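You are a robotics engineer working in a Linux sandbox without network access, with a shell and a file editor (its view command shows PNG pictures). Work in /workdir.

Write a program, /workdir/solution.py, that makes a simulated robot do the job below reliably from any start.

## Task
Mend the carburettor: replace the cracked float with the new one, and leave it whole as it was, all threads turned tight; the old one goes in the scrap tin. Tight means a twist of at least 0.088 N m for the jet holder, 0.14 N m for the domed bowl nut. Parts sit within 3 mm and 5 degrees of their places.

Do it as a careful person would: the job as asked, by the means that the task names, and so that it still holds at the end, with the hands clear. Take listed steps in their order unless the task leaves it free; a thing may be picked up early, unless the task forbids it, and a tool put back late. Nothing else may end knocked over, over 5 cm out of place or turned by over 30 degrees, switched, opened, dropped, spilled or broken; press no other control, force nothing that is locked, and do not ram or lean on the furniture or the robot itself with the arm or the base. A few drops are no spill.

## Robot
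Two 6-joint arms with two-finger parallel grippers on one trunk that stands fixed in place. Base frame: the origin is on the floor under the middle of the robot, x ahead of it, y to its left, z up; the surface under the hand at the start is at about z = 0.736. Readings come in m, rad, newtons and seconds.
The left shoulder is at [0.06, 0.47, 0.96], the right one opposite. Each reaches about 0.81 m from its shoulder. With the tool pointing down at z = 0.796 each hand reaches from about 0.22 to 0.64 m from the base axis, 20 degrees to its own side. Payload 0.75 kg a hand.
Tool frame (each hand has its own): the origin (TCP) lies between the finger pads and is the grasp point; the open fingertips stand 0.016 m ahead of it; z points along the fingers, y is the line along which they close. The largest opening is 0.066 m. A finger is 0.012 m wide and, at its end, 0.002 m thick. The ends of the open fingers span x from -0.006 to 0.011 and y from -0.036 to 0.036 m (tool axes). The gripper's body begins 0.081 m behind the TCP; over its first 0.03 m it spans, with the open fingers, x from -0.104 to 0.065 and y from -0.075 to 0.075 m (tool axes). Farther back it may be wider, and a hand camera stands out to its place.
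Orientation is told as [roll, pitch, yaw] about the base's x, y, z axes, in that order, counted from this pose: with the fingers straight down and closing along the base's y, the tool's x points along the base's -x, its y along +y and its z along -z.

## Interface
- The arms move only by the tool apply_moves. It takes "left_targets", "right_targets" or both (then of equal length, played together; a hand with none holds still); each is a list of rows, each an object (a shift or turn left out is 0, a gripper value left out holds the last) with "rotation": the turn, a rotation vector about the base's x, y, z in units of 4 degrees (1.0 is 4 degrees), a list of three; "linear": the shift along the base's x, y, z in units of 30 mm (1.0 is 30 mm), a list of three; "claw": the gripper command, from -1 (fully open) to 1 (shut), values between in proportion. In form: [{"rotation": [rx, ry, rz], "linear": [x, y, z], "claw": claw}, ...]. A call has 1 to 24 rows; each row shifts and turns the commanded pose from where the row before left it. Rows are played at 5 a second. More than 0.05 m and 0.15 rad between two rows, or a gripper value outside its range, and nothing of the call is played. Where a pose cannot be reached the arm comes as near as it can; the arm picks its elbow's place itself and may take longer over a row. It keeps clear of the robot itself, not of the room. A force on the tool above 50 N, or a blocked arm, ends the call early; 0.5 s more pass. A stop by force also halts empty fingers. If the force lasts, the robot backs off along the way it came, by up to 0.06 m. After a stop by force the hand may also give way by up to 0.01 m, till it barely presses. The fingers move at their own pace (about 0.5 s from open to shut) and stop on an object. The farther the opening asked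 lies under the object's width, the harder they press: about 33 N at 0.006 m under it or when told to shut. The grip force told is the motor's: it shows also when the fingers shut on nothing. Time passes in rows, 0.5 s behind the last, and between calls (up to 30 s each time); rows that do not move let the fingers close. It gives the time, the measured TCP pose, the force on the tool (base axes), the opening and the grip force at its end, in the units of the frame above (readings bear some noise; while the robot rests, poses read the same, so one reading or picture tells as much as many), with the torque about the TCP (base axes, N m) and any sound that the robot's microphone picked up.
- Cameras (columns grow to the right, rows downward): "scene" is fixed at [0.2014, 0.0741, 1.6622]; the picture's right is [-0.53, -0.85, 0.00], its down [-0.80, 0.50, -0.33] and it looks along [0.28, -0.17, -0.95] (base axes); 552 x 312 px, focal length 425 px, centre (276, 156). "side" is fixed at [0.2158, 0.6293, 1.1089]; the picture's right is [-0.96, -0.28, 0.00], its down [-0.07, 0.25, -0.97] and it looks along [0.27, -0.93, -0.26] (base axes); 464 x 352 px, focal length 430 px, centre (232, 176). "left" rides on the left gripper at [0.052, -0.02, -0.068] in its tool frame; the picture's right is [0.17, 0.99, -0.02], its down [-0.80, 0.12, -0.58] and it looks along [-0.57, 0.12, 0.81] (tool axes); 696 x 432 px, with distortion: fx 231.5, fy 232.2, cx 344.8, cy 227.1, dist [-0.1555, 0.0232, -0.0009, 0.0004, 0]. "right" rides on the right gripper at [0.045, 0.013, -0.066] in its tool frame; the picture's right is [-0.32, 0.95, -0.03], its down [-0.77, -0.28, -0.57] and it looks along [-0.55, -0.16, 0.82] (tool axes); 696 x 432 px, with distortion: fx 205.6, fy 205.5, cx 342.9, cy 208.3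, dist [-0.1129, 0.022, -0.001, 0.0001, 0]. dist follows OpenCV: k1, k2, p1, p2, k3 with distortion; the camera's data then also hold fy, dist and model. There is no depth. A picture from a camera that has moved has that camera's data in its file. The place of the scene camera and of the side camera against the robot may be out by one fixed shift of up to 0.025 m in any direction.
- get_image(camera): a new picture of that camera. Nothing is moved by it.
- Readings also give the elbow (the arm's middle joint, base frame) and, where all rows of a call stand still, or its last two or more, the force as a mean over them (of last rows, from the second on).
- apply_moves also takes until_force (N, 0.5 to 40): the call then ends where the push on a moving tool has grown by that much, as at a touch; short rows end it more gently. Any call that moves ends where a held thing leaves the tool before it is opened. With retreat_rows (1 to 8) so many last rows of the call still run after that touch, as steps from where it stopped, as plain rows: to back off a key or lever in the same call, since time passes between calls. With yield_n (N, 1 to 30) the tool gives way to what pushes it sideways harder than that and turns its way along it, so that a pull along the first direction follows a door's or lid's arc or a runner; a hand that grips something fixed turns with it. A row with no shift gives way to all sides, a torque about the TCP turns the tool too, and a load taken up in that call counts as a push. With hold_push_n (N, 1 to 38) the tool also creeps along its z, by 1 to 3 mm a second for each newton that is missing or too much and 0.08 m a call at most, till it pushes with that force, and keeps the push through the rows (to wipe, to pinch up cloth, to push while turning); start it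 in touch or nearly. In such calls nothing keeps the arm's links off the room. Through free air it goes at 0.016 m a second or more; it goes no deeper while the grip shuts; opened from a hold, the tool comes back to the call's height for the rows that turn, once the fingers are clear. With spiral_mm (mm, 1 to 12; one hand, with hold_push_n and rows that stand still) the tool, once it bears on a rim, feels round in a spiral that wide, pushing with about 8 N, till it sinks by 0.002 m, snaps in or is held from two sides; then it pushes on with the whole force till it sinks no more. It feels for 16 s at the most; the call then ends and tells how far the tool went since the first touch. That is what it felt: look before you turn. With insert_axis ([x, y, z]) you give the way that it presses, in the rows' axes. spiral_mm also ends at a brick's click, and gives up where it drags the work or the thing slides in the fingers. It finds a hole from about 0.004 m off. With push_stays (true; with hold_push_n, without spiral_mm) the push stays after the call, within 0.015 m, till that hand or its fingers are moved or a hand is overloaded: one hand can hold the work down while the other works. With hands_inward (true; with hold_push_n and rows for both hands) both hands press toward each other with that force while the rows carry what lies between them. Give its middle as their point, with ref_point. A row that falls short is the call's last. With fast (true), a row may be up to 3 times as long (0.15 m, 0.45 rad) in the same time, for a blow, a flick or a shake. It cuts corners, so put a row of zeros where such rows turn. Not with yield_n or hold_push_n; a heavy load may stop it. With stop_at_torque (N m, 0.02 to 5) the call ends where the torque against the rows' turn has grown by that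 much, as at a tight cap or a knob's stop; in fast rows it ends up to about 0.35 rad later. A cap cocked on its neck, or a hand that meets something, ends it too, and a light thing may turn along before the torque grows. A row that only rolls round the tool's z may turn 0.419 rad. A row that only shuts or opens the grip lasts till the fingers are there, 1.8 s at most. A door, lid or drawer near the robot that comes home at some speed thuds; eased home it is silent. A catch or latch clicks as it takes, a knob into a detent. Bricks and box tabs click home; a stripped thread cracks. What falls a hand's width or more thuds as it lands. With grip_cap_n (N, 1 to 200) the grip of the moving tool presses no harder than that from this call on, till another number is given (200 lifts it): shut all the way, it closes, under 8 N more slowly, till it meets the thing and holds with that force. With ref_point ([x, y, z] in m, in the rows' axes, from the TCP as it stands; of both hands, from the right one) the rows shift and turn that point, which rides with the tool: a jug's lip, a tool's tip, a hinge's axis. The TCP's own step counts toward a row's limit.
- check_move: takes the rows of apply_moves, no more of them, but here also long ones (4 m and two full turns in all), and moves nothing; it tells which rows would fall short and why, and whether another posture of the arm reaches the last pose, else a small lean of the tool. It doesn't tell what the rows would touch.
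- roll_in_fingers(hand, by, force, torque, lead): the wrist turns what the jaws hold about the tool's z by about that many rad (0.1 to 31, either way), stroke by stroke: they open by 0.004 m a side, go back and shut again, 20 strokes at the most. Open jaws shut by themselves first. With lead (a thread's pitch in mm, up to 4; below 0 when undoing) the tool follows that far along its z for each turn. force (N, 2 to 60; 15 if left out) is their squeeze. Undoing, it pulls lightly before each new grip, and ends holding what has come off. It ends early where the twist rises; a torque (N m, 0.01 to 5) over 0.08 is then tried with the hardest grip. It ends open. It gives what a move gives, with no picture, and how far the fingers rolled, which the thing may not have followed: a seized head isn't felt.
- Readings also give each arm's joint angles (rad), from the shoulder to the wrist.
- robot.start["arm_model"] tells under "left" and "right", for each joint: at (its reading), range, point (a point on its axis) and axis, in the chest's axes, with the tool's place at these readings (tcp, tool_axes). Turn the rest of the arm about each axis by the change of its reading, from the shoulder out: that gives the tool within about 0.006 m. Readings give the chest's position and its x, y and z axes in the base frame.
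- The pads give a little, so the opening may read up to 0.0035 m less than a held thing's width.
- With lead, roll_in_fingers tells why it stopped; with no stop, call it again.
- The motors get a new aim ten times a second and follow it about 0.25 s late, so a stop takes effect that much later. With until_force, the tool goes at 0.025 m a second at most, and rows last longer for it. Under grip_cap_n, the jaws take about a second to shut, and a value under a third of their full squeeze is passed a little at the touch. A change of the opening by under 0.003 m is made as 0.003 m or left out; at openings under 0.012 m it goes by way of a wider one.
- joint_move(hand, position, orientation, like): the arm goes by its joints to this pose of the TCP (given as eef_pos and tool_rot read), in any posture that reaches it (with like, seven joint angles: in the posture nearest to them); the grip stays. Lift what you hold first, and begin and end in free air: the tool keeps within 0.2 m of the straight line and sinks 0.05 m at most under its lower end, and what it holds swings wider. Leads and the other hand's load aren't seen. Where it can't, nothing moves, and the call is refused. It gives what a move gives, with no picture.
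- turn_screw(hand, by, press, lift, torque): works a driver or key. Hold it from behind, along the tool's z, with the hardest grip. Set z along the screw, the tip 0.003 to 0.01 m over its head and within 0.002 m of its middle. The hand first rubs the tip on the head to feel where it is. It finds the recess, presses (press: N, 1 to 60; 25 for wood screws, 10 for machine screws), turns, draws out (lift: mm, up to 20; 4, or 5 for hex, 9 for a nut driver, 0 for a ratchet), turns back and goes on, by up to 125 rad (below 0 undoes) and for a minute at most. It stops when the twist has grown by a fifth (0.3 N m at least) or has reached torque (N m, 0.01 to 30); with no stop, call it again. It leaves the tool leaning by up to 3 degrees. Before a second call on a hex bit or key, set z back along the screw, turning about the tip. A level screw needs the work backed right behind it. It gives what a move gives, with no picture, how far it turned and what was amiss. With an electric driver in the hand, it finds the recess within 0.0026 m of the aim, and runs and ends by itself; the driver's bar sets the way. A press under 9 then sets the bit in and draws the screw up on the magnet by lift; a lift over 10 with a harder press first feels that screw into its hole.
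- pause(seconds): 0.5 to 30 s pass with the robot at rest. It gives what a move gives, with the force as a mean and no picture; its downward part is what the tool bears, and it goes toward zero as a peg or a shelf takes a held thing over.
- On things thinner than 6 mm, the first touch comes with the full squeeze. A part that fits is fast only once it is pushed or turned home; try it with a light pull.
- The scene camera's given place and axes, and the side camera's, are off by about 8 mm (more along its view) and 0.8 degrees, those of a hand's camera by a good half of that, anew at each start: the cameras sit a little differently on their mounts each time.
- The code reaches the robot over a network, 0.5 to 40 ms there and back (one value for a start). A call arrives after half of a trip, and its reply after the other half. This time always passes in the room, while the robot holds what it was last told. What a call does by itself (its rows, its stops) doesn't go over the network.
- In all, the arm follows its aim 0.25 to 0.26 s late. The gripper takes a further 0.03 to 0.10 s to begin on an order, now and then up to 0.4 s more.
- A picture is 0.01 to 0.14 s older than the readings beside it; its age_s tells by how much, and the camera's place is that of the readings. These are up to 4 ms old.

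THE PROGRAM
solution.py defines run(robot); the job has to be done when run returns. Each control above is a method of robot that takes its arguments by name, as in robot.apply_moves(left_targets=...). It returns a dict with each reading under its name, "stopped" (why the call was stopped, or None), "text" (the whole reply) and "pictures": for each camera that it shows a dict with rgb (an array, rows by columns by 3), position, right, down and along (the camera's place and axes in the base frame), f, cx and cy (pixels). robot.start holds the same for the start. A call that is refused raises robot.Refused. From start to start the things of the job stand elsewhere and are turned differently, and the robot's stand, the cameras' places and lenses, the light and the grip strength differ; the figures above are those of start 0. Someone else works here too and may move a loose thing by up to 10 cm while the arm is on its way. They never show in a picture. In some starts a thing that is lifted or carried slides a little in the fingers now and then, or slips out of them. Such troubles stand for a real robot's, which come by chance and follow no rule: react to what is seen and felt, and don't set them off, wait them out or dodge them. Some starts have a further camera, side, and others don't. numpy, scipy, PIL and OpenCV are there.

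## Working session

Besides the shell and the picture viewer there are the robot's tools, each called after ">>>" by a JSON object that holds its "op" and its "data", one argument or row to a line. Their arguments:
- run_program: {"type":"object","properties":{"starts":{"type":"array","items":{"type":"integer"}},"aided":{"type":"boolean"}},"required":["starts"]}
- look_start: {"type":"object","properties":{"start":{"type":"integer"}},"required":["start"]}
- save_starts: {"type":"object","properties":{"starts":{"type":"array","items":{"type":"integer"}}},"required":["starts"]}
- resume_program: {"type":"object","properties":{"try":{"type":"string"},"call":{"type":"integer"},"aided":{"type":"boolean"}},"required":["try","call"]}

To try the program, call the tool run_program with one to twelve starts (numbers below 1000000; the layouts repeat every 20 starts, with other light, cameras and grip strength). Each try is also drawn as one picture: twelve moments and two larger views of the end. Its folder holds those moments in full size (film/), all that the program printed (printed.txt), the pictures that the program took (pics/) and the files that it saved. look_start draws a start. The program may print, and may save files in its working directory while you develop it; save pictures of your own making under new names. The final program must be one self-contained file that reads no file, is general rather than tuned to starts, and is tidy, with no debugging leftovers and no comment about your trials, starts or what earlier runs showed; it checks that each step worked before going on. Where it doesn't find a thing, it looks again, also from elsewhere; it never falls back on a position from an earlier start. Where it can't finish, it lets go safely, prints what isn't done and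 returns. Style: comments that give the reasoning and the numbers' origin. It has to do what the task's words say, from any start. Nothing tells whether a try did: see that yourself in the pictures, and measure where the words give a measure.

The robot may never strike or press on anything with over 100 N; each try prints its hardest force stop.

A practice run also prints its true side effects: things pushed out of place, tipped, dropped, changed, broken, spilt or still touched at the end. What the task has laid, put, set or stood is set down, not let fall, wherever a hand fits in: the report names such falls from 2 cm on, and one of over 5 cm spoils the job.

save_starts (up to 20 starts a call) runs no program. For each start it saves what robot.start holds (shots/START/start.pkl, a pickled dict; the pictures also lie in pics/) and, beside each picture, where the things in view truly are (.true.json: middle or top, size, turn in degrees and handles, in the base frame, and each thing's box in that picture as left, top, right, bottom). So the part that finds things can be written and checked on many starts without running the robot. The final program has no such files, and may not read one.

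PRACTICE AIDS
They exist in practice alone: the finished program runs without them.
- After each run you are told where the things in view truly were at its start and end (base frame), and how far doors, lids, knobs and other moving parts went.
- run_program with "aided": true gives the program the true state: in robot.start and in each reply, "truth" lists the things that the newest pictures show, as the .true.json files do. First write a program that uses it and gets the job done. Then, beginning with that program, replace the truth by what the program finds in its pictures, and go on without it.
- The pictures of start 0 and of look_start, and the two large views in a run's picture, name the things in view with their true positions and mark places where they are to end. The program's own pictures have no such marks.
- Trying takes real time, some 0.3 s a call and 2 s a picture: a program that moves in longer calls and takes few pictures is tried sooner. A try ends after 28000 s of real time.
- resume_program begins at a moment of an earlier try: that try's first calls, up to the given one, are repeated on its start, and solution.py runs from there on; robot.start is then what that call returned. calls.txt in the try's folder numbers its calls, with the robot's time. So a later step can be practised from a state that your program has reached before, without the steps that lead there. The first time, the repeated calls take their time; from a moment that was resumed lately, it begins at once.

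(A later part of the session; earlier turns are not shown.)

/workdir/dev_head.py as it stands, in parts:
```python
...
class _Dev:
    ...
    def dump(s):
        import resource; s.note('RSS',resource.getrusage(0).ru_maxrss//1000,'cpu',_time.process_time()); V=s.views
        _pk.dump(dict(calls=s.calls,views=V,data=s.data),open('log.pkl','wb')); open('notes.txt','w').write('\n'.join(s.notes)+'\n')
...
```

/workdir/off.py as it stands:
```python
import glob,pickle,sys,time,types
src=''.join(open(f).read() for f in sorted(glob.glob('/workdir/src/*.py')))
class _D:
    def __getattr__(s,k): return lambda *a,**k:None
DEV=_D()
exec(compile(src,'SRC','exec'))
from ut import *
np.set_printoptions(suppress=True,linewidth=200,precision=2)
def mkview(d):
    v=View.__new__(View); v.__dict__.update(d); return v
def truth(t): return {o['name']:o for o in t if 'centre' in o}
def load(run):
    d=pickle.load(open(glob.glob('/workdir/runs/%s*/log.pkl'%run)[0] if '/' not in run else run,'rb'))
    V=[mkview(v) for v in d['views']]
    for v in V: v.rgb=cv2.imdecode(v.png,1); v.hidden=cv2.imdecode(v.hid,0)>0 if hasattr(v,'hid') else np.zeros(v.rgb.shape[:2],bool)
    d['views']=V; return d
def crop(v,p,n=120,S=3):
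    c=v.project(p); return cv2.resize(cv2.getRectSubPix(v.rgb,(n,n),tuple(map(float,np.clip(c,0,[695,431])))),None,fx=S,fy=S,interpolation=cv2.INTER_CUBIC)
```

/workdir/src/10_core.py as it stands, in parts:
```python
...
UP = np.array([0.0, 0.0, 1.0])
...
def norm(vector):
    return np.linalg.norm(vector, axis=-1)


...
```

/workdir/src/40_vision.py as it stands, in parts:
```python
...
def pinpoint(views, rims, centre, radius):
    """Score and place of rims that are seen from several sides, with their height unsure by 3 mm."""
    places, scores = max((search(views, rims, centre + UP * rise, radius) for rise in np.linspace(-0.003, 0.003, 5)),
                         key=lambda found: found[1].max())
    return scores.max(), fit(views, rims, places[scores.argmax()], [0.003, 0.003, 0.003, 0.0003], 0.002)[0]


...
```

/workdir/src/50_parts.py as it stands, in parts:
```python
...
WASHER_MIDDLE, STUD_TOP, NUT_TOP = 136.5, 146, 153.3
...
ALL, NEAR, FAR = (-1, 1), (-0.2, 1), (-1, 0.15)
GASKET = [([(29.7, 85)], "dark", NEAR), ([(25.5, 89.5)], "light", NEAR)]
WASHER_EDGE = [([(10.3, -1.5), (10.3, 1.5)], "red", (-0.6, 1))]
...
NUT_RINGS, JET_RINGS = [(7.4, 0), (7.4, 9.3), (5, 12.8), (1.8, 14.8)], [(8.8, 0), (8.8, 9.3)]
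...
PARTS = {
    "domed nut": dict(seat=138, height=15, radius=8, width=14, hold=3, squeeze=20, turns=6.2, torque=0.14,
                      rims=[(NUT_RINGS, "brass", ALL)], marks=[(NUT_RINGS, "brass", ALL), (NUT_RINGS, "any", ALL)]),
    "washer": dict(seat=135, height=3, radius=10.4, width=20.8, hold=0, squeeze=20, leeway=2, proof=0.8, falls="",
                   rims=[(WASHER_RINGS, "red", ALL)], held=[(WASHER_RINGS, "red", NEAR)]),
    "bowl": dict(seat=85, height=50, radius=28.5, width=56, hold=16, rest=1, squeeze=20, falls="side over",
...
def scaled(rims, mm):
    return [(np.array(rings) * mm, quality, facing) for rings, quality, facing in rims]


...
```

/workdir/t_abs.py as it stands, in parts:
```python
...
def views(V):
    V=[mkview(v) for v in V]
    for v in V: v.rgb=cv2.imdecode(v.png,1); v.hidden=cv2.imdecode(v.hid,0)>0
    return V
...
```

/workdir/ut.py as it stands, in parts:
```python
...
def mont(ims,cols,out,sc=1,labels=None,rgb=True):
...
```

View /workdir/runs/034_start419/film.png

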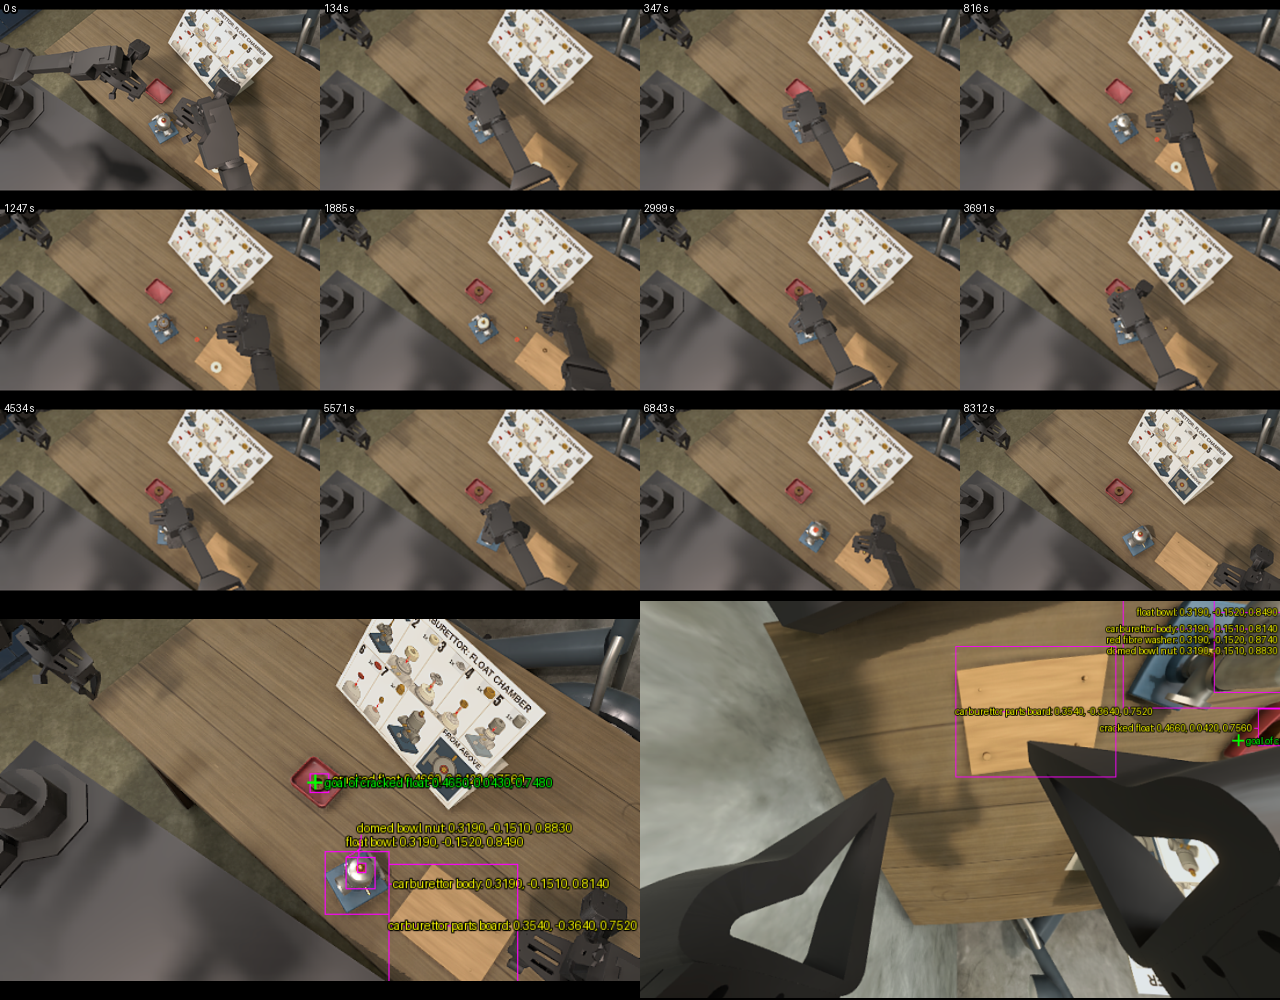

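```bash
cd /workdir && for r in runs/03[234]_*; do [ -f $r/notes.txt ] && { echo -n "$r: "; awk '/==/{t=$3 $4} /nut at/{if(t!=l){printf " | %s",t; l=t}; printf " %.2f",$NF}' $r/notes.txt | cut -c1-230; echo; }; done | grep -v '^$'; cat ut.py | head -30; cat t_s.py | head -30
```

```text
runs/032_start215:  | takedomed 0.87 0.90 0.86 0.84 0.82 0.80 0.82 0.81 0.81 | takejet 0.92 0.88 0.87 0.90 0.91 0.92 | putjet 0.92 0.89 0.86 0.88 0.63 | putdomed 0.83 0.80 0.81 0.80 0.82 0.84 0.85
runs/032_start300:  | takedomed 0.91 0.92 0.93 0.91 0.85 0.85 0.87 0.87 0.84 | takejet 0.87 0.87 0.85 0.85 0.88 0.88 | putjet 0.85 0.82 0.85 0.76 0.61 | putdomed 0.87 0.83 0.86 0.86 0.87 0.87 0.91 0.93 0.87
runs/032_start302:  | takedomed 0.97 0.96 0.96 0.94 0.90 0.91 0.88 0.85 0.86 | takejet 0.90 0.84 0.83 0.82 0.86 0.81 | putjet 0.90 0.89 0.90 0.89 0.88 | putdomed 0.86 0.87 0.88 0.93 0.91 0.95 0.96 0.95
runs/032_start304:  | takedomed 0.90 0.86 0.87 0.85 0.85 0.84 0.85 0.84 0.81 | takejet 0.92 0.88 0.90 0.90 0.92 0.90 | putjet 0.91 0.80 0.85 0.75 0.92 0.62 | putdomed 0.84 0.83 0.84 0.88 0.91 0.90 0.88
runs/032_start307:  | takedomed 0.97 0.94 0.94 0.93 0.93 0.90 0.88 0.86 0.88 | takejet 0.82 0.59 0.73 0.62 0.65 0.73 | putjet 0.84 0.90 0.87 0.85 0.91 0.79 | putdomed 0.99 0.98 0.98 1.00 0.99 1.00 1.00 0.99 0.99
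runs/032_start310:  | takedomed 0.97 0.94 0.89 0.93 0.94 0.91 0.92 0.90 0.92 | takejet 0.89 0.62 0.63 0.61 0.65 0.65 | putjet 0.65 0.57 0.56 0.60 0.60 | putdomed 0.87 0.92 0.92 0.91 0.96 0.91 0.95
runs/032_start312:  | takedomed 0.94 0.95 0.95 0.93 0.94 0.89 0.88 0.93 0.89 | takejet 0.80 0.81 0.85 0.78 0.80 0.75 | putjet 0.75 0.75 0.72 0.77 0.76 0.92 | putdomed 0.90 0.91 0.91 0.92 0.92 0.93 0.96 0.95 0.95
runs/032_start318:  | takedomed 0.91 0.90 0.87 0.85 0.82 0.81 0.81 0.81 0.77 | takejet 0.93 0.71 0.72 0.71 0.75 0.73 | putjet 0.90 0.87 0.88 0.89 0.79 | putdomed 0.87 0.91 0.91 0.96 0.97 0.96 0.97 0.98 0.97
runs/033_start209:  | takedomed 0.99 1.00 0.99 1.00 0.99 0.95 0.96 0.98 0.96
runs/033_start301:  | takedomed 0.97 0.98 0.94 0.98 0.97 0.99 0.95 0.93 0.93 | takejet 0.81 0.93 0.92 0.91 0.89 0.89 0.89 0.90 0.88 0.87 0.90 0.90 0.86 0.91 0.91 0.88 0.89 0.88 0.88 | putjet 0.89 0.87 0.95 0.95 0.96 | takedomed 0.92 0.91 0.90 0.93 0
runs/033_start303:  | takedomed 0.90 0.96 0.91 0.85 0.85 0.82 0.84 0.80 0.84 | takejet 0.65 0.69 0.67 0.72 0.74 0.73
runs/033_start305:  | takedomed 1.00 0.99 0.98 0.97 0.97 0.96 0.98 0.97 0.94 | takejet 0.78 0.79 0.78 0.78 0.79 0.76 0.93 0.92 0.92 0.80 0.79 0.78 0.82 0.79 0.94 0.92 0.82 0.77 0.80 0.83 0.78 | putjet 0.87 0.83 0.88 0.80 0.96 0.95
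runs/033_start306:  | takedomed 0.93 0.93 0.94 0.93 0.89 0.86 0.86 0.85 0.87 | takejet 0.85 0.87 0.87 0.83 0.85 0.87 | putjet 0.83 0.77 0.82 0.63 | putdomed 0.88 0.91 0.90 0.95 0.92 0.96
runs/033_start308:  | takedomed 1.00 1.00 1.00 0.99 0.98 0.98 0.99 0.97 0.98 | takejet 0.92 0.65 0.65 0.66 0.66 0.68 | putjet 0.76 0.79 0.80 0.82 0.80 0.94 | takedomed 0.98 1.00 0.99 1.00 0.46
runs/033_start311:  | takedomed 0.95 0.94 0.94 0.90 0.88 0.90 0.87 0.88 0.86 | takejet 0.84 0.74 0.73 0.77 0.79 0.78 0.80 0.84 0.80 0.80 0.81 0.77 0.80
runs/033_start313:  | takedomed 0.93 0.85 0.84 0.80 0.78 0.74 0.73 0.75 0.55 | takejet 0.93 0.82 0.86 0.82 0.81 0.87 | putjet 0.81 0.76 0.79 0.79 0.82
runs/033_start317:  | takedomed 0.96 0.95 0.91 0.91 0.92 0.89 0.87 0.85 0.86 | takejet 0.89 0.61 0.63 0.69 0.65 0.64 0.85 0.87 0.64 0.74 0.60 0.66 0.67 0.71 0.68 | putjet 0.83 0.81 0.81 0.76 0.78
runs/033_start319:  | takedomed 0.99 0.99 0.99 0.98 0.98 0.98 1.00 0.97 0.97 | takejet 0.89 0.75 0.74 0.76 0.78 0.79 0.88 0.89 0.91 0.79 0.78 0.75 0.77 0.77 | putjet 0.78 0.73 0.75 0.72 0.84
runs/034_start400:  | takedomed 0.93 0.93 0.94 0.88 0.91 0.86 0.85 0.87 0.86 | takejet 0.75 0.79 0.81 0.78 0.79 0.84 | putjet 0.71 0.68 0.70 0.64 0.55 | putdomed 0.88 0.82 0.88 0.86 0.88 0.92 0.89 0.92 0.92
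runs/034_start401:  | takedomed 0.85 0.84 0.87 0.80 0.81 0.79 0.73 0.73 0.76 | takejet 0.73 0.90 0.92 0.90 0.91 0.92 | putjet 0.89 0.90 0.92 0.80 0.93 | putdomed 0.81 0.77 0.87 0.88 0.91 0.86 0.90
runs/034_start403:  | takedomed 0.92 0.96 0.92 0.92 0.90 0.85 0.88 0.85 0.86 | takejet 0.59 0.76 0.74 0.77 0.80 0.85 | putjet 0.86 0.90 0.88 0.92 0.85 0.82 | putdomed 0.92 0.93 0.93 0.96 0.97 0.96 0.99
runs/034_start405:  | takedomed 0.89 0.91 0.88 0.84 0.85 0.83 0.84 0.82 0.83 | takejet 0.89 0.81 0.81 0.79 0.80 0.80 | putjet 0.81 0.76 0.78 0.75 0.80 0.86 | putdomed 0.83 0.84 0.80 0.87 0.85 0.88 0.88
runs/034_start406:  | takedomed 0.99 0.98 1.00 0.98 0.99 0.98 1.00 0.99 0.99 | takejet 0.75 0.78 0.77 0.79 0.77 0.79 | putjet 0.84 0.77 0.81 0.87 | putdomed 0.97 0.97 0.96 0.99 0.98 0.99
runs/034_start409:  | takedomed 0.85 0.85 0.83 0.79 0.81 0.74 0.76 0.76 0.76 | takejet 0.93 0.89 0.89 0.90 0.91 0.91 | putjet 0.94 0.90 0.91 0.84 0.92 0.82 | putdomed 0.80 0.76 0.74 0.79 0.81 0.82 0.79
runs/034_start411:  | takedomed 0.96 0.91 0.90 0.88 0.90 0.88 0.88 0.89 0.82 | takejet 0.92 0.74 0.74 0.78 0.77 0.78 | putjet 0.81 0.79 0.75 0.67 0.79 | putdomed 0.84 0.86 0.89 0.88 0.90 0.92 0.90 0.94 0.96 0.93 0.98
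runs/034_start413:  | takedomed 1.00 0.99 0.96 0.98 0.97 0.99 0.96 0.96 0.98 | takejet 0.96 0.93 0.90 0.88 0.91 0.92 0.91 0.91 | putjet 0.91 0.92 0.91 0.92 0.97 | putdomed 0.97 0.99 0.95 0.98 0.98 0.99 0.96
runs/034_start417:  | takedomed 0.89 0.89 0.86 0.80 0.81 0.82 0.73 0.74 0.75 | takejet 0.90 0.58 0.53 0.53 0.54 0.51 | putjet 0.78 0.79 0.79 0.82 0.79 0.82 | putdomed 0.82 0.85 0.86 0.86 0.90 0.90 0.90 0.86
runs/034_start419:  | takedomed 0.62 0.60 0.59 0.57 0.57 0.55 0.55 0.57 0.57 | takejet 0.77 0.77 0.75 0.81 0.79 0.77 | putjet 0.76 0.68 0.69 0.70 0.85 | putdomed 0.57 0.57 0.55 0.58 0.58 0.60 0.61 0.63 | takedomed 0.66 0.60 0.58 0.60 0.56 0.55 0.58 
import cv2,numpy as np
def mont(ims,cols,out,sc=1,labels=None,rgb=True):
    o=[]
    for k,im in enumerate(ims):
        im=np.clip(im,0,255).astype(np.uint8)
        if im.ndim==2: im=np.dstack([im]*3)
        im=np.ascontiguousarray(im[:,:,::-1] if rgb else im)
        if sc!=1: im=cv2.resize(im,None,fx=sc,fy=sc,interpolation=cv2.INTER_CUBIC if sc>1 else cv2.INTER_AREA)
        if labels is not None: cv2.putText(im,str(labels[k]),(3,12),0,0.42,(0,255,255),1)
        o.append(im)
    H=max(i.shape[0] for i in o); W=max(i.shape[1] for i in o)
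    M=np.zeros(((len(o)+cols-1)//cols*H,cols*W,3),np.uint8)
    for k,i in enumerate(o): M[k//cols*H:k//cols*H+i.shape[0],k%cols*W:k%cols*W+i.shape[1]]=i
    cv2.imwrite(out,M)
def plot(series,W=1300,H=200,title=''):
    im=np.full((H,W,3),255,np.uint8); S=[np.asarray(s,float) for s in series]
    lo=min(np.nanmin(s) for s in S); hi=max(np.nanmax(s) for s in S)+1e-9
    cols=[(0,0,0),(220,0,0),(0,150,0),(0,0,220),(200,120,0),(150,0,150)]
    for s,c in zip(S,cols):
        p=np.c_[50+np.arange(len(s))/max(1,len(s)-1)*(W-55),H-6-(s-lo)/(hi-lo)*(H-12)]
        cv2.polylines(im,[(p*16).astype(np.int32)],False,c,1,cv2.LINE_AA,4)
    cv2.putText(im,'%.1f'%hi,(0,14),0,.4,(0,0,0)); cv2.putText(im,'%.1f'%lo,(0,H-4),0,.4,(0,0,0)); cv2.putText(im,title,(0,H//2),0,.4,(0,0,0)); im[-1]=180
    return im
from off import *
import os
def mkjob(d,cp):
    S=d['data'][cp]; st=d['data'].get('start0',d['data']['start'])
    job=Job(types.SimpleNamespace(start=st)); job.__dict__.update(S['job']); job.parts={}
    for k,x in S['parts'].items():
        p=job.parts[k]=Part(k,job.mm,**PARTS[k]); p.__dict__.update({a:b for a,b in x.items() if a in('place','on','home')})
    for a,(x,o) in zip(job.arms,S['arms']): a.__dict__.update(x); a.kin.move(o)
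    job.main=job.arms[S['main']]; return job
def cps(d): return sorted((int(k[2:]) for k in d['data'] if k.startswith('cp')))
if __name__=='__main__':
    ims=[];lab=[]
    for run in ['019_start35','019_start8','021_start5','021_start8','021_start35','021_start113','021_start114']:
        d=load(run); job=mkjob(d,'cp%d'%min(3,cps(d)[-1])); b=job.parts['bowl']
        L=open('runs/%s/notes.txt'%run).read().splitlines(); seen={int(l.split()[0]) for l in L if ' seen ' in l}
        if b.on=='stud': b.place=[k['p'] for k in d['calls'] if 'p' in k and k['tag']=='set bowl' and k['w']<.06][-1]
        for v in [v for v in d['views'] if v.call in seen and 'bowl' in v.tag][:5]:
            out=[]
            c=np.r_[b.place[:2],job.table]
            A=(BOWL_RINGS,"any",ALL); H=([(3.3,50)],"dark",ALL); G=(BOWL_RINGS[2:],"grey",ALL)
            for rims in ([A],[H],[G],[A,H],[A,H,G]):
                pl,sc=search([v],scaled(rims,job.mm),c,0.13); near=norm(pl-c)<0.008; far=norm(pl-c)>0.015
                out.append('%.2f/%.2f %s'%(sc[near].max(),sc[far].max(),np.round((pl[near][sc[near].argmax()]-c)[:2]*1e3)))
            print(run,v.call,*out); ims.append(crop(v,c+UP*.03,100,2)); lab.append(v.call)
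    mont(ims,7,'pics/a.png',labels=lab)
```

```bash
cd /workdir && cat > t_nut.py <<'E'
from off import *
ims=[];lab=[]
for run in ('034_start419','034_start409','034_start401','034_start406'):
    d=pickle.load(open('runs/%s/log.pkl'%run,'rb')); L=open('runs/%s/notes.txt'%run).read().splitlines()
    cs=[int(l.split()[0]) for l in L if 'nut at' in l]
    for c in cs[1:2]:
        V=[mkview(v) for v in d['views'] if v['call']<=c][-2:]
        J=d['data']['cp0']['job']
        for v in V:
            v.rgb=cv2.imdecode(v.png,1); ims.append(crop(v,J['foot']+UP*.142*J['mm']*1e3,100,3.5)); lab.append(run)
mont(ims,4,'pics/a.png',labels=lab)
E
python3 t_nut.py
```

```text
(no output)
```

View /workdir/pics/a.png

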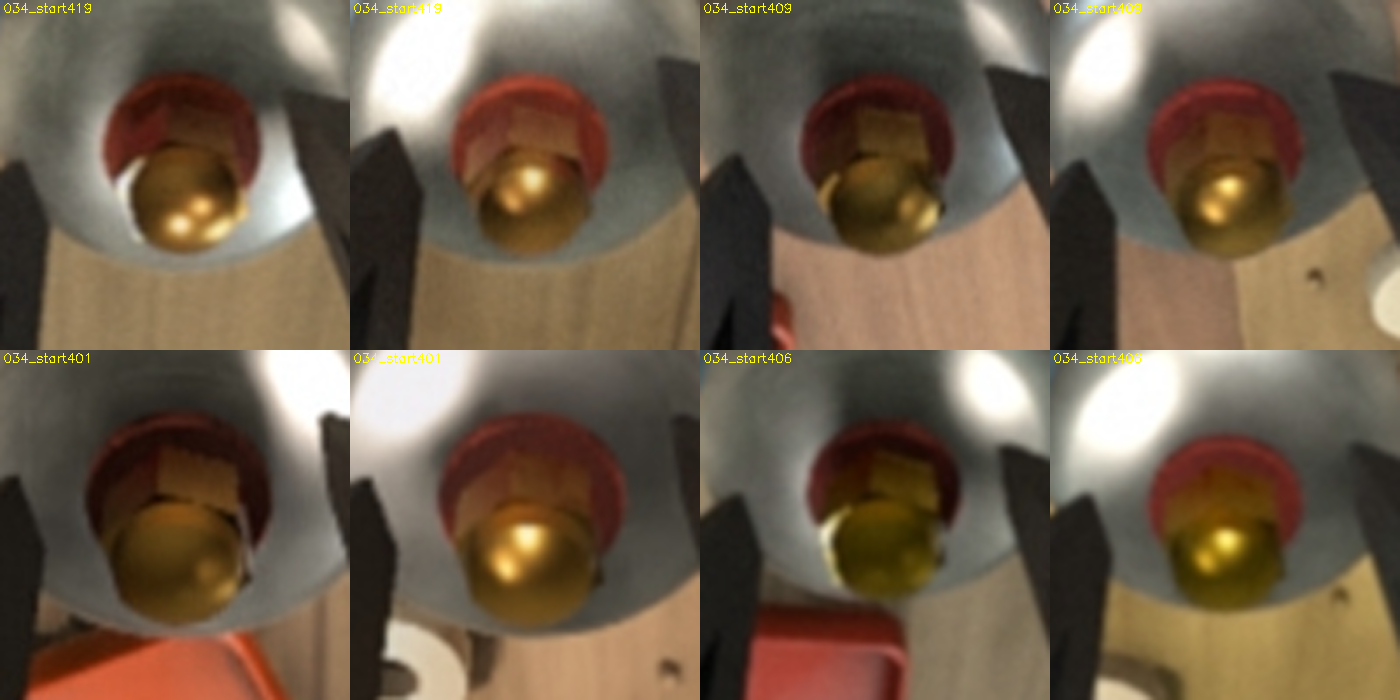

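```bash
cd /workdir && cat > mk_nut.py <<'E'
from off import *
import os
S=[]
for run in [os.path.basename(r) for r in sorted(glob.glob('runs/03[234]_*')+glob.glob('runs/029_*'))]:
    try: d=pickle.load(open('runs/%s/log.pkl'%run,'rb'))
    except Exception: continue
    L=open('runs/%s/notes.txt'%run).read().splitlines(); J=d['data']['cp0']['job']; cnt={}
    for l in L:
        if 'nut at' not in l: continue
        c=int(l.split()[0]); V=[v for v in d['views'] if v['call']<=c][-2:]; tag=V[0]['tag']; cnt[tag]=cnt.get(tag,0)+1
        if cnt[tag]>9 or cnt[tag]%2==0: continue
        T=truth(d['calls'][c-1]['reply'].get('truth',[])); b=T.get('carburettor body')
        S.append(dict(run=run,call=c,tag=tag,k=cnt[tag],table=J['table'],mm=J['mm'],V=V,true=b and np.array(b['centre'])))
pickle.dump(S,open('nut.pkl','wb')); print(len(S),S[0]['true'])
E
python3 mk_nut.py; cat > t_nut2.py <<'E'
from t_abs import views
from off import *
from multiprocessing import Pool
S=pickle.load(open('nut.pkl','rb'))
def up(rims,h): return [([(r,z+h) for r,z in rings],q,f) for rings,q,f in rims]
def one(i):
    s=S[i]; V=views(s['V']); mm=s['mm']; name=s['tag'].split(' ',1)[1]; P=PARTS[name]
    t=min(.84*(s['k']-1),P['turns']) if 'take' in s['tag'] else max(P['turns']-.84*s['k'],0); h=P['seat']+t*1e-3/mm
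    c=np.r_[(V[0].pt[:2]+V[1].pt[:2])/2,s['table']]
    if name=='domed nut':
        W=up(WASHER_EDGE,WASHER_MIDDLE); O={'own':up(P['rims'],h),'land':W,'far':up([(NUT_RINGS,'brass',FAR)],h),'land+far':W+up([(NUT_RINGS,'brass',FAR)],h),'land+own':W+up(P['rims'],h)}
    else:
        O={'own':up(P['rims'],h),'land':GASKET,'land+own':GASKET+up(P['rims'],h),'marks':up(P['marks'],h),'near':up([(JET_RINGS,'brass',(-.5,1))],h)}
    return [(name,k,s['run'],i,*(lambda r:(r[0],*(r[1]-c*UP)*1e3))(pinpoint(V,scaled(r,mm),c,.01))) for k,r in O.items()]
if __name__=='__main__':
    cv2.setNumThreads(1); R=sum(Pool(3).map(one,range(len(S))),[]); pickle.dump(R,open('nutR.pkl','wb'))
    for key in sorted({r[:2] for r in R}):
        Q=[r for r in R if r[:2]==key]; E=[]
        for run in {r[2] for r in Q}:
            e=np.array([np.array(r[5:7])-S[r[3]]['true'][:2]*1e3 for r in Q if r[2]==run and S[r[3]]['true'] is not None])
            if len(e)>2: E+=list(norm(e-np.median(e,0)))
        own={r[3]:np.array(r[5:7]) for r in R if r[:2]==(key[0],'land+own')}; D=[norm(np.array(r[5:7])-own[r[3]]) for r in Q]
        print(key,len(Q),'score',np.percentile([r[4] for r in Q],[0,1,5,50]),'scatter',np.percentile(E,[50,95,100]),'vs both',np.percentile(D,[50,95,99,100]))
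E
time OMP_NUM_THREADS=1 python3 t_nut2.py
```

```text
390 [ 0.37 -0.15  0.81]
('domed nut', 'far') 225 score [0.58 0.84 0.9  0.97] scatter [0.4  1.27 8.08] vs both [0.25 1.01 2.66 8.22]
('domed nut', 'land') 225 score [0.92 0.93 0.95 0.98] scatter [0.29 0.92 1.03] vs both [0.21 0.61 0.93 1.07]
('domed nut', 'land+far') 225 score [0.41 0.86 0.92 0.97] scatter [0.29 0.97 3.96] vs both [0.09 0.24 0.73 3.9 ]
('domed nut', 'land+own') 225 score [0.5  0.67 0.83 0.93] scatter [0.28 0.91 1.33] vs both [0. 0. 0. 0.]
('domed nut', 'own') 225 score [0.55 0.55 0.71 0.89] scatter [0.35 1.21 6.57] vs both [0.22 2.51 5.6  6.7 ]
('jet holder', 'land') 165 score [0.76 0.78 0.8  0.91] scatter [0.33 0.87 1.23] vs both [0.12 0.57 0.77 0.87]
('jet holder', 'land+own') 165 score [0.71 0.73 0.76 0.86] scatter [0.32 0.97 1.17] vs both [0. 0. 0. 0.]
('jet holder', 'marks') 165 score [0.74 0.76 0.81 0.92] scatter [0.36 0.99 1.32] vs both [0.16 0.46 0.59 0.81]
('jet holder', 'near') 165 score [0.65 0.68 0.76 0.93] scatter [0.39 0.95 1.2 ] vs both [0.18 0.46 0.76 1.16]
('jet holder', 'own') 165 score [0.54 0.55 0.63 0.83] scatter [0.4  1.21 2.47] vs both [0.19 1.03 2.   2.21]
real	1m55.799s
user	2m48.212s
sys	0m55.007s
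```

```bash
cd /workdir; sed -n '/CP 0/,/CP 1$/p' runs/034_start401/notes.txt | cut -c1-150 | head -32; echo; awk '$1>140 && $1<260 || $1>860 && $1<1420 || $1>2700 && $1<3250' runs/034_start413/notes.txt | cut -c1-150
```

```text
 149 CP 0
 164 body [-0.12 -0.13  0.66] 0.976
 164 route right 0 0
 164 == take domed nut
 197 STOP stopped in row 3 (right hand): the held thing left the tool; the commanded pose is now the measured one
 198 MISHAP the right arm was stopped on its way [430.91 -54.01 876.01]
 199 released [3.0 -2.5 0.2] w27.6 F0 
 229 inspect 0 0.7776 [-1.   0.2  0. ]
 229 body [-0.17 -0.01  0.21] 0.9685
 229 body [ 0.01 -0.01  0.18] 0.9745
 229 route right 0 0
 229 == take domed nut
 262 flats [14.  15.4 15. ] 0.4768
 268 nut at [ 0.39 -0.07  0.99] 0.8461
 276 regrip [-0.3 0.4 -1.4] w13.1 F0 
 280 undone 0.7846 [-0.1 0.2 2.1] w13.1 F11 
 286 nut at [-0.12  0.06  0.93] 0.8401
 295 regrip [0.1 -0.0 -0.2] w13.3 F7 
 301 undone 1.618 [-0.2 0.1 4.6] w13.3 F1 
 307 nut at [-0.23  0.23  0.74] 0.8747
 310 regrip [0.1 -0.3 0.0] w13.3 F1 
 314 undone 2.451 [0.1 -0.1 5.7] w13.3 F-7 
 320 nut at [ 0.12 -0.14  0.52] 0.8041
 323 regrip [0.1 0.3 0.4] w13.3 F0 
 326 undone 3.283 [0.2 0.1 6.7] w13.3 F0 
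 332 nut at [ 0.19 -0.07  0.81] 0.805
 335 regrip [-0.2 0.4 -0.5] w13.3 F1 
 338 undone 4.117 [0.2 0.0 6.6] w13.3 F4 
 344 nut at [-0.41 -0.04  0.17] 0.7878
 351 regrip [0.6 -1.5 -1.6] w13.3 F0 
 354 undone 4.95 [-1.0 -1.7 6.3] w13.3 F4 
 365 nut at [ 0.78 -1.87  0.18] 0.7278

 146 scale 0.9951 camera z 0.6314
 146 CP 0
 164 body [-0.1  -0.17 -0.4 ] 0.9945
 164 route right 0 0.3994
 164 == take domed nut
 189 STOP stopped in row 3 (right hand): the held thing left the tool; the commanded pose is now the measured one
 190 MISHAP the right arm was stopped on its way [481.81 -80.85 875.21]
 191 released [0.4 -0.3 0.1] w28.3 F-0 
 212 inspect 0 0.9501 [0.2 0.2 0. ]
 212 body [0.28 0.12 0.17] 0.996
 212 body [-0.03  0.01  0.18] 0.9829
 212 route right 0 0.4027
 212 == take domed nut
 238 flats [15.4 19.2 19.9] -0.4994
 244 nut at [0.26 0.01 0.33] 1
 874 regrip [0.1 0.2 -3.9] w16.1 F2 
 877 undone 1.735 [0.4 0.1 1.5] w16.1 F0 
 884 nut at [-0.08 -0.07 -1.15] 0.8974
 896 regrip [0.3 1.0 -1.3] w16.1 F1 
 902 undone 2.57 [0.8 0.5 4.7] w16.1 F-6 
 914 nut at [ 0.41 -0.17 -1.03] 0.8823
 929 STOP stopped in row 4 (right hand): the held thing left the tool; the commanded pose is now the measured one
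 930 MISHAP the right arm was stopped on its way [484.18 -78.73 866.36]
 931 released [0.0 -0.4 0.2] w30.2 F-1 
 957 inspect 0 0.9623 [0.2 0.2 0. ]
 957 body [-0.32  0.27  0.51] 0.907
 957 body [-0.01 -0.    0.51] 0.9332
 957 route right 0 0.4157
 957 == take jet holder
1000 flats [17.  16.8 18.7] -0.3331
1006 nut at [-0.08 -0.06 -1.33] 0.905
1018 regrip [0.5 1.0 0.7] w15.6 F6 
1021 undone 0.8315 [1.2 0.6 7.3] w15.6 F4 
1028 nut at [ 0.53 -0.38 -1.52] 0.9205
1041 regrip [-0.2 0.1 -3.3] w16.1 F3 
1044 undone 1.664 [0.1 0.3 4.1] w16.1 F3 
1051 nut at [-0.09  0.28 -1.94] 0.9093
1061 regrip [0.5 2.6 -0.3] w16.3 F7 
1067 STOP stopped in row 7 (right hand): the held thing left the tool; the commanded pose is now the measured one
1068 MISHAP the right arm was stopped on its way [476.64 -70.2  861.89]
1069 released [0.0 0.5 -0.0] w31.0 F-1 
1101 inspect 0 0.946 [0.2 0.2 0. ]
1101 body [-0.24  0.22  0.61] 0.9067
1101 body [-0.01  0.    0.61] 0.9391
1101 route right 0 0.4194
1101 == take jet holder
1138 pre-grip [-1.3 -0.9 -3.4] w31.2 F-1 
1139 gripped [-1.0 -1.4 0.3] w16.3 F-0 
1146 drawn False [-0.6 -0.7 -32.8] w16.1 F-10 
1165 flats [16.3 17.8 17.8] 0.5236
1171 nut at [ 0.48 -0.3  -2.03] 0.907
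1193 regrip [-0.6 3.5 0.7] w16.3 F-2 
1196 undone 5.002 [0.7 2.4 9.8] w16.1 F3 
1221 drawn True [0.1 -0.2 -0.0] w16.1 F-3 
1221 == set jet holder
1233 STOP stopped in row 2 (right hand): the held thing left the tool; the commanded pose is now the measured one
1234 MISHAP the jet holder slipped out of the fingers [ 330.38 -151.24  763.41]
1235 released [0.0 0.1 0.0] w31.0 F-1 
1248 seen [  0.4    1.5  -18.27] 1 0.8999
1268 fallen 1.012 [ 0.33 -0.15  0.74] [0. 0. 1.] upright 1.012 else 0.7775
1268 CP 4
1285 body [-0.51  0.33  0.33] 0.9358
1285 route right 0 0.4138
1285 == take baffle
1329 pre-grip [2.0 1.5 0.8] w30.0 F1 
1329 MISHAP the fingers did not get round the baffle [487.74 -76.75 850.12]
1330 released [-0.4 -0.4 -0.1] w38.2 F-1 
1357 inspect 0 0.9708 [-0.  0.  0.]
1357 body [ 0.25 -0.03  0.14] 0.9652
1357 body [ 0.   -0.    0.17] 0.95
1357 route right 0 0.4175
1357 == take baffle
1404 pre-grip [1.4 1.6 1.4] w30.0 F0 
1405 gripped [3.9 3.3 6.1] w15.4 F2 
2708 contact [-0.4 -0.4  0. ] [0.4 0.0 21.8] w55.0 F11 
2727 contact [-1.2 -0.8  0. ] [0.4 -0.4 21.6] w55.0 F12 
2752 contact [-1.6 -0.8  0. ] [-1.3 0.1 21.6] w55.0 F12 
2797 contact [-1.2 -2.   0. ] [-0.7 -1.3 21.4] w55.0 F10 
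2839 contact [-0.4  2.   0. ] [0.5 2.6 21.4] w55.0 F14 
2866 contact [-2.4 -2.   0. ] [-1.7 -1.1 21.5] w55.0 F10 
2895 contact [ 2.4 -0.8  0. ] [2.9 0.1 21.7] w55.0 F5 
2929 contact [2.8 2.4 0. ] [3.9 2.5 21.0] w55.0 F12 
2935 MISHAP the bowl did not go over the stud [487.99 -76.91 846.81]
2962 drawn True [-0.7 0.4 1.5] w55.0 F-3 
2962 == set bowl
2988 down [2.0 1.3 3.5] w55.0 F6 
2990 released [0.1 -0.3 -0.0] w66.0 F-1 
3010 seen [ 0.95  1.66 -3.38] 0.8819 0.9751
3029 fallen 0.8579 [ 0.47 -0.29  0.75] [0. 0. 1.] upright 0.8579 else 0.4165
3045 body [ 0.11 -0.12  0.51] 0.9572
3045 route right 0.08727 0.1745
3057 body [-0.03  0.18 -1.  ] 0.9954
3057 == pick bowl
3065 seen [-1.21  0.41  0.  ] 0.8855 0.9838
3068 seen [ 0.51 -0.4  -0.  ] 0.9793
3132 touched [-0.9 -0.9 -0.9] w66.0 F2 
3146 seen [ 0.54  0.31 -0.  ] 0.9848
3151 pre-grip [-0.0 0.1 0.4] w66.0 F-1 
3152 gripped [1.4 0.3 17.1] w55.0 F0 
3158 == put bowl
3164 in hand [-0.07  0.36  0.01] 1 [ 2.9   0.   30.95]
3224 contact [ 0. -0.  0.] [0.6 0.2 -0.3] w55.0 F9 
3226 released [-0.2 0.8 -0.1] w66.0 F-1 
```

```bash
cd /workdir && cat calls.py; python3 calls.py 034_start401 185 200; python3 calls.py 034_start413 180 192;  python3 calls.py 034_start413 920 931; awk '$1>2480 && $1<2560' runs/034_start405/notes.txt | cut -c1-150; awk '$1>2020 && $1<2200' runs/034_start403/notes.txt | cut -c1-150
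```

```text
from off import *
d=pickle.load(open(glob.glob("runs/%s*/log.pkl"%sys.argv[1])[0],"rb")); a,b=int(sys.argv[2]),int(sys.argv[3]); ref=None
f1=lambda v,k=1,n=1:'['+' '.join('%.*f'%(n,x*k) for x in v)+']'
for i in range(a,min(b,len(d['calls'])),int(sys.argv[4]) if len(sys.argv)>4 else 1):
    k=d['calls'][i]
    if 'p' not in k: continue
    p=k['p']
    if ref is None: ref=p; print('ref',f1(ref,1e3))
    print(i+1,f1(p-ref,1e3),'t',f1(k['R'][:2,2],57.3),'r%.2f w%.1f g%.0f'%(k['q'][5],k['w']*1e3,k['g']),'F',f1(k['f']),'%.2f'%k['m'][2],f1(k['lag'][:3],1e3,0),(k['reply']['stopped'] or '')[30:60])
ref [431.0 -52.3 888.4]
186 [0.0 0.0 0.0] t [-0.1 -0.1] r-0.00 w28.1 g0 F [1.0 0.3 1.8] 0.02 [1 -12 7] 
187 [-0.3 -0.5 -3.4] t [-0.1 -0.1] r-0.00 w28.1 g0 F [2.2 1.4 1.0] 0.01 [0 -12 -2] 
188 [-0.3 -0.5 -3.4] t [-0.1 -0.1] r-0.00 w28.1 g0 F [0.2 1.2 0.3] -0.03 [-1 -11 2] 
189 [-0.1 -0.2 -4.8] t [-0.1 -0.1] r0.00 w28.1 g0 F [1.6 3.4 1.3] 0.00 [-2 -12 3] 
190 [-0.1 -0.2 -4.8] t [-0.1 -0.1] r0.00 w28.1 g0 F [-0.4 0.2 0.9] 0.04 [-2 -11 7] 
191 [-0.2 -0.8 -7.6] t [-0.1 -0.1] r0.00 w28.1 g0 F [1.5 1.4 1.1] -0.01 [-3 -9 -2] 
192 [0.4 -1.2 -8.1] t [-0.1 -0.1] r0.00 w28.1 g0 F [0.8 2.3 1.3] 0.01 [-2 -9 0] 
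193 [0.9 -1.3 -8.4] t [-0.0 0.0] r0.00 w28.1 g0 F [-0.2 1.1 2.0] -0.01 [-1 -8 0] 
194 [1.4 -0.9 -8.4] t [0.0 0.1] r0.00 w28.1 g0 F [2.1 1.3 2.1] 0.00 [-1 -8 4] 
195 [1.0 -1.3 -10.6] t [0.0 -0.0] r0.00 w28.1 g0 F [1.0 2.1 2.0] 0.02 [-1 -9 -0] 
196 [0.4 -1.8 -12.5] t [-0.1 -0.1] r0.00 w28.1 g0 F [1.5 2.0 0.3] -0.05 [-1 -18 -11] 
197 [-0.2 -1.6 -12.4] t [-0.1 -0.0] r0.00 w15.2 g8 F [-1.3 -1.8 5.1] -0.03 [-1 -16 -13]  the held thing left the tool;
198 [-0.1 -1.7 -12.4] t [-0.1 -0.1] r0.00 w14.7 g9 F [-1.5 -2.7 4.1] 0.00 [-1 -23 -5] 
199 [2.9 -4.2 -12.2] t [0.2 -0.2] r0.00 w27.6 g0 F [-1.6 -4.0 0.4] -0.02 [4 -22 -5] 
200 [2.9 -4.2 -12.1] t [0.2 -0.2] r0.00 w27.6 g0 F [3.2 2.0 0.8] 0.03 [4 -36 -5] 
ref [484.5 -80.5 886.5]
181 [0.0 0.0 0.0] t [-0.4 -0.7] r-0.00 w26.9 g0 F [0.4 -0.5 1.0] 0.02 [-1 -14 -2] 
182 [0.7 0.4 -1.4] t [-0.3 -0.6] r-0.00 w26.9 g0 F [2.9 2.0 1.4] 0.04 [-1 -14 -1] 
183 [0.1 0.3 -5.1] t [-0.4 -0.8] r-0.00 w26.9 g0 F [3.8 2.8 1.2] 0.00 [-1 -16 -4] 
184 [-1.4 0.3 -10.5] t [-0.9 -0.6] r-0.00 w26.9 g0 F [3.5 3.8 2.0] -0.02 [-1 -15 -18] 
185 [-1.6 0.1 -10.9] t [-1.0 -0.7] r-0.00 w26.9 g0 F [3.8 4.6 0.9] -0.03 [-0 -19 -14] 
186 [-1.5 -0.6 -11.8] t [-1.0 -0.9] r-0.00 w19.2 g9 F [-2.5 -3.3 -0.8] -0.06 [-0 -19 -17] 
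187 [-1.9 -0.2 -11.8] t [-1.1 -0.7] r-0.00 w28.1 g0 F [-2.9 -3.8 -1.0] -0.02 [0 -19 -16] 
188 [-1.7 -0.1 -13.1] t [-1.0 -0.7] r0.34 w28.1 g0 F [4.3 4.3 0.2] 0.03 [0 -18 -22] 
189 [-2.7 -0.2 -11.3] t [-1.1 -0.8] r0.35 w14.2 g8 F [-3.9 -4.1 -1.2] -0.01 [-1 -14 -25]  the held thing left the tool;
190 [-2.7 -0.3 -11.3] t [-1.1 -0.8] r0.35 w14.2 g8 F [-0.2 -0.3 0.9] -0.01 [-1 -19 -11] 
191 [-2.3 -0.6 -11.2] t [-1.0 -0.9] r0.35 w28.3 g0 F [-1.7 -1.9 -0.2] -0.02 [-1 -21 -7] 
192 [-2.0 -0.1 -7.5] t [-0.9 -0.7] r0.35 w28.3 g0 F [-4.4 -4.3 -1.7] 0.01 [-1 -34 3] 
ref [484.3 -79.6 859.1]
921 [0.0 0.0 0.0] t [-0.6 -0.5] r2.27 w35.0 g0 F [5.1 3.8 -1.2] -0.01 [-1 -47 -4] 
922 [-0.1 -0.1 -0.4] t [-0.6 -0.5] r2.27 w35.0 g0 F [8.1 8.1 -0.8] 0.00 [-1 -49 -4] 
923 [-0.9 -1.0 -0.2] t [-0.8 -0.8] r2.27 w35.0 g0 F [-1.4 -1.2 -3.5] -0.01 [-2 -53 0] 
924 [-0.7 -1.2 1.3] t [-0.8 -0.7] r2.27 w35.0 g0 F [-0.8 -0.8 -3.3] -0.01 [-1 -53 1] 
925 [-0.5 -0.9 1.4] t [-0.7 -0.7] r2.27 w35.0 g0 F [5.0 4.0 -0.3] -0.03 [-2 -53 1] 
926 [1.0 0.8 1.6] t [-0.2 -0.2] r2.27 w35.0 g0 F [9.6 8.1 -0.3] -0.01 [-2 -51 -2] 
927 [0.4 0.2 2.2] t [-0.2 -0.2] r2.27 w35.0 g0 F [8.2 7.7 0.1] -0.02 [-2 -47 -10] 
928 [0.7 0.4 7.0] t [-0.2 -0.2] r2.27 w35.0 g0 F [-6.3 -5.8 -0.9] -0.01 [-2 -31 10] 
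929 [-0.2 0.9 7.2] t [-0.3 -0.2] r2.27 w5.5 g4 F [1.2 1.4 0.1] -0.01 [-3 -31 12]  the held thing left the tool;
930 [-0.2 0.9 7.3] t [-0.3 -0.2] r2.27 w5.3 g20 F [-5.0 -4.2 0.3] -0.04 [0 -22 -8] 
931 [-0.2 0.4 7.5] t [-0.3 -0.3] r2.27 w30.2 g0 F [-6.1 -5.6 -1.4] 0.01 [0 -22 -7] 
2507 contact [ 0. -0.  0.] [1.2 1.1 2.8] w13.0 F11 
2522 done up 0.8661 [ 0.02 -0.02 -0.02  0.01] [0.8 1.3 9.1] w13.0 F4 
2534 drawn True [0.1 0.4 0.2] w13.0 F-3 
2534 MISHAP the domed nut did not take its thread [324.02 -79.07 894.84]
2536 drawn True [-0.1 -0.5 0.4] w13.0 F0 
2536 == set domed nut
2055 touched [-0.8 -0.2 -1.0] w65.7 F1 
2067 seen [0.08 0.09 0.  ] 0.9045
2068 pre-grip [-0.6 -0.2 -0.4] w65.9 F-2 
2069 gripped [0.5 0.0 15.5] w55.5 F0 
2075 == put bowl
2076 STOP stopped in row 6 (left hand): the held thing left the tool; the commanded pose is now the measured one
2077 MISHAP the bowl slipped out of the fingers [422.05 492.08 864.55]
2078 released [0.4 -0.3 0.1] w65.9 F-0 
2097 seen [  -2.45   -2.21 -111.68] 0.8568 0.7264
2120 fallen 0.4116 [0.42 0.49 0.74] [0. 0. 1.] upright 0.4116 else 0.1772
2135 body [0.23 0.13 0.03] 0.9203
2135 route left 0 0
2135 == pick bowl
2144 seen [-0.59 -0.11  0.  ] 0.8497 0.7267
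2147 seen [0.22 0.46 0.  ] 0.9207
```

```bash
cd /workdir && awk '$1>2480 && $1<2710' runs/034_start413/notes.txt | cut -c1-150; for r in runs/03[24]_*; do [ -f $r/notes.txt ] && { echo -n "$r: "; awk '/== put/{t=$4; printf " | %s",t} /contact/{printf " ."}' $r/notes.txt; echo; }; done
```

```text
2537 touched [0.3 0.5 -0.5] w65.8 F0 
2554 seen [ 0.1   0.44 -0.  ] 0.9036
2560 pre-grip [0.4 -0.5 1.8] w65.8 F-1 
2561 gripped [1.3 1.3 18.4] w55.0 F-0 
2569 == put bowl
2576 in hand [ 3.59  1.62 -0.31] 1 [ 3.35  0.   32.21]
2646 contact [ 0. -0.  0.] [1.0 0.9 21.8] w55.0 F12 
2681 contact [-0.4 -0.4  0. ] [1.3 1.0 21.6] w55.0 F10 
2708 contact [-0.4 -0.4  0. ] [0.4 0.0 21.8] w55.0 F11 
runs/032_start215:  | new . | baffle . | jet . | bowl . . . . . . . . . . | washer . | domed .
runs/032_start300:  | new . | baffle | baffle . | jet . | bowl . | washer . | domed .
runs/032_start302:  | new . | baffle . | jet . | bowl . | washer . | domed .
runs/032_start304:  | new . | baffle . | jet . | bowl . | washer . | domed .
runs/032_start307:  | new . | baffle . | jet . | bowl . . | washer . . | domed .
runs/032_start310:  | new . | baffle . | jet . | bowl . | washer . | domed .
runs/032_start312:  | new . | baffle . | jet . | bowl . | washer . | domed .
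runs/032_start318:  | new . | baffle . . . | jet . | bowl . | washer . | domed .
runs/034_start400:  | new . | baffle . | jet . | bowl . | washer . | domed .
runs/034_start401:  | new . | baffle . | jet . | bowl . | washer . | domed .
runs/034_start403:  | new . . | baffle . | jet . | bowl | bowl . . . | washer . | domed .
runs/034_start405:  | new . | baffle . | jet . | bowl . . . . | washer . | domed . | domed .
runs/034_start406:  | new . | baffle . | jet . | bowl . . | washer . | domed .
runs/034_start409:  | new . | baffle . . . | jet . | bowl . . | washer . | domed .
runs/034_start411:  | new . | baffle . | jet . | bowl . | washer . | domed .
runs/034_start413:  | new . | baffle . | jet . | bowl . . . . . . . . . . | bowl . | washer . | domed .
runs/034_start417:  | new . | baffle . . | jet . | bowl . . | washer . | domed .
runs/034_start419:  | new . | baffle . | jet . | bowl . | washer . | domed . | domed . | domed . | domed . | domed . | domed .
```

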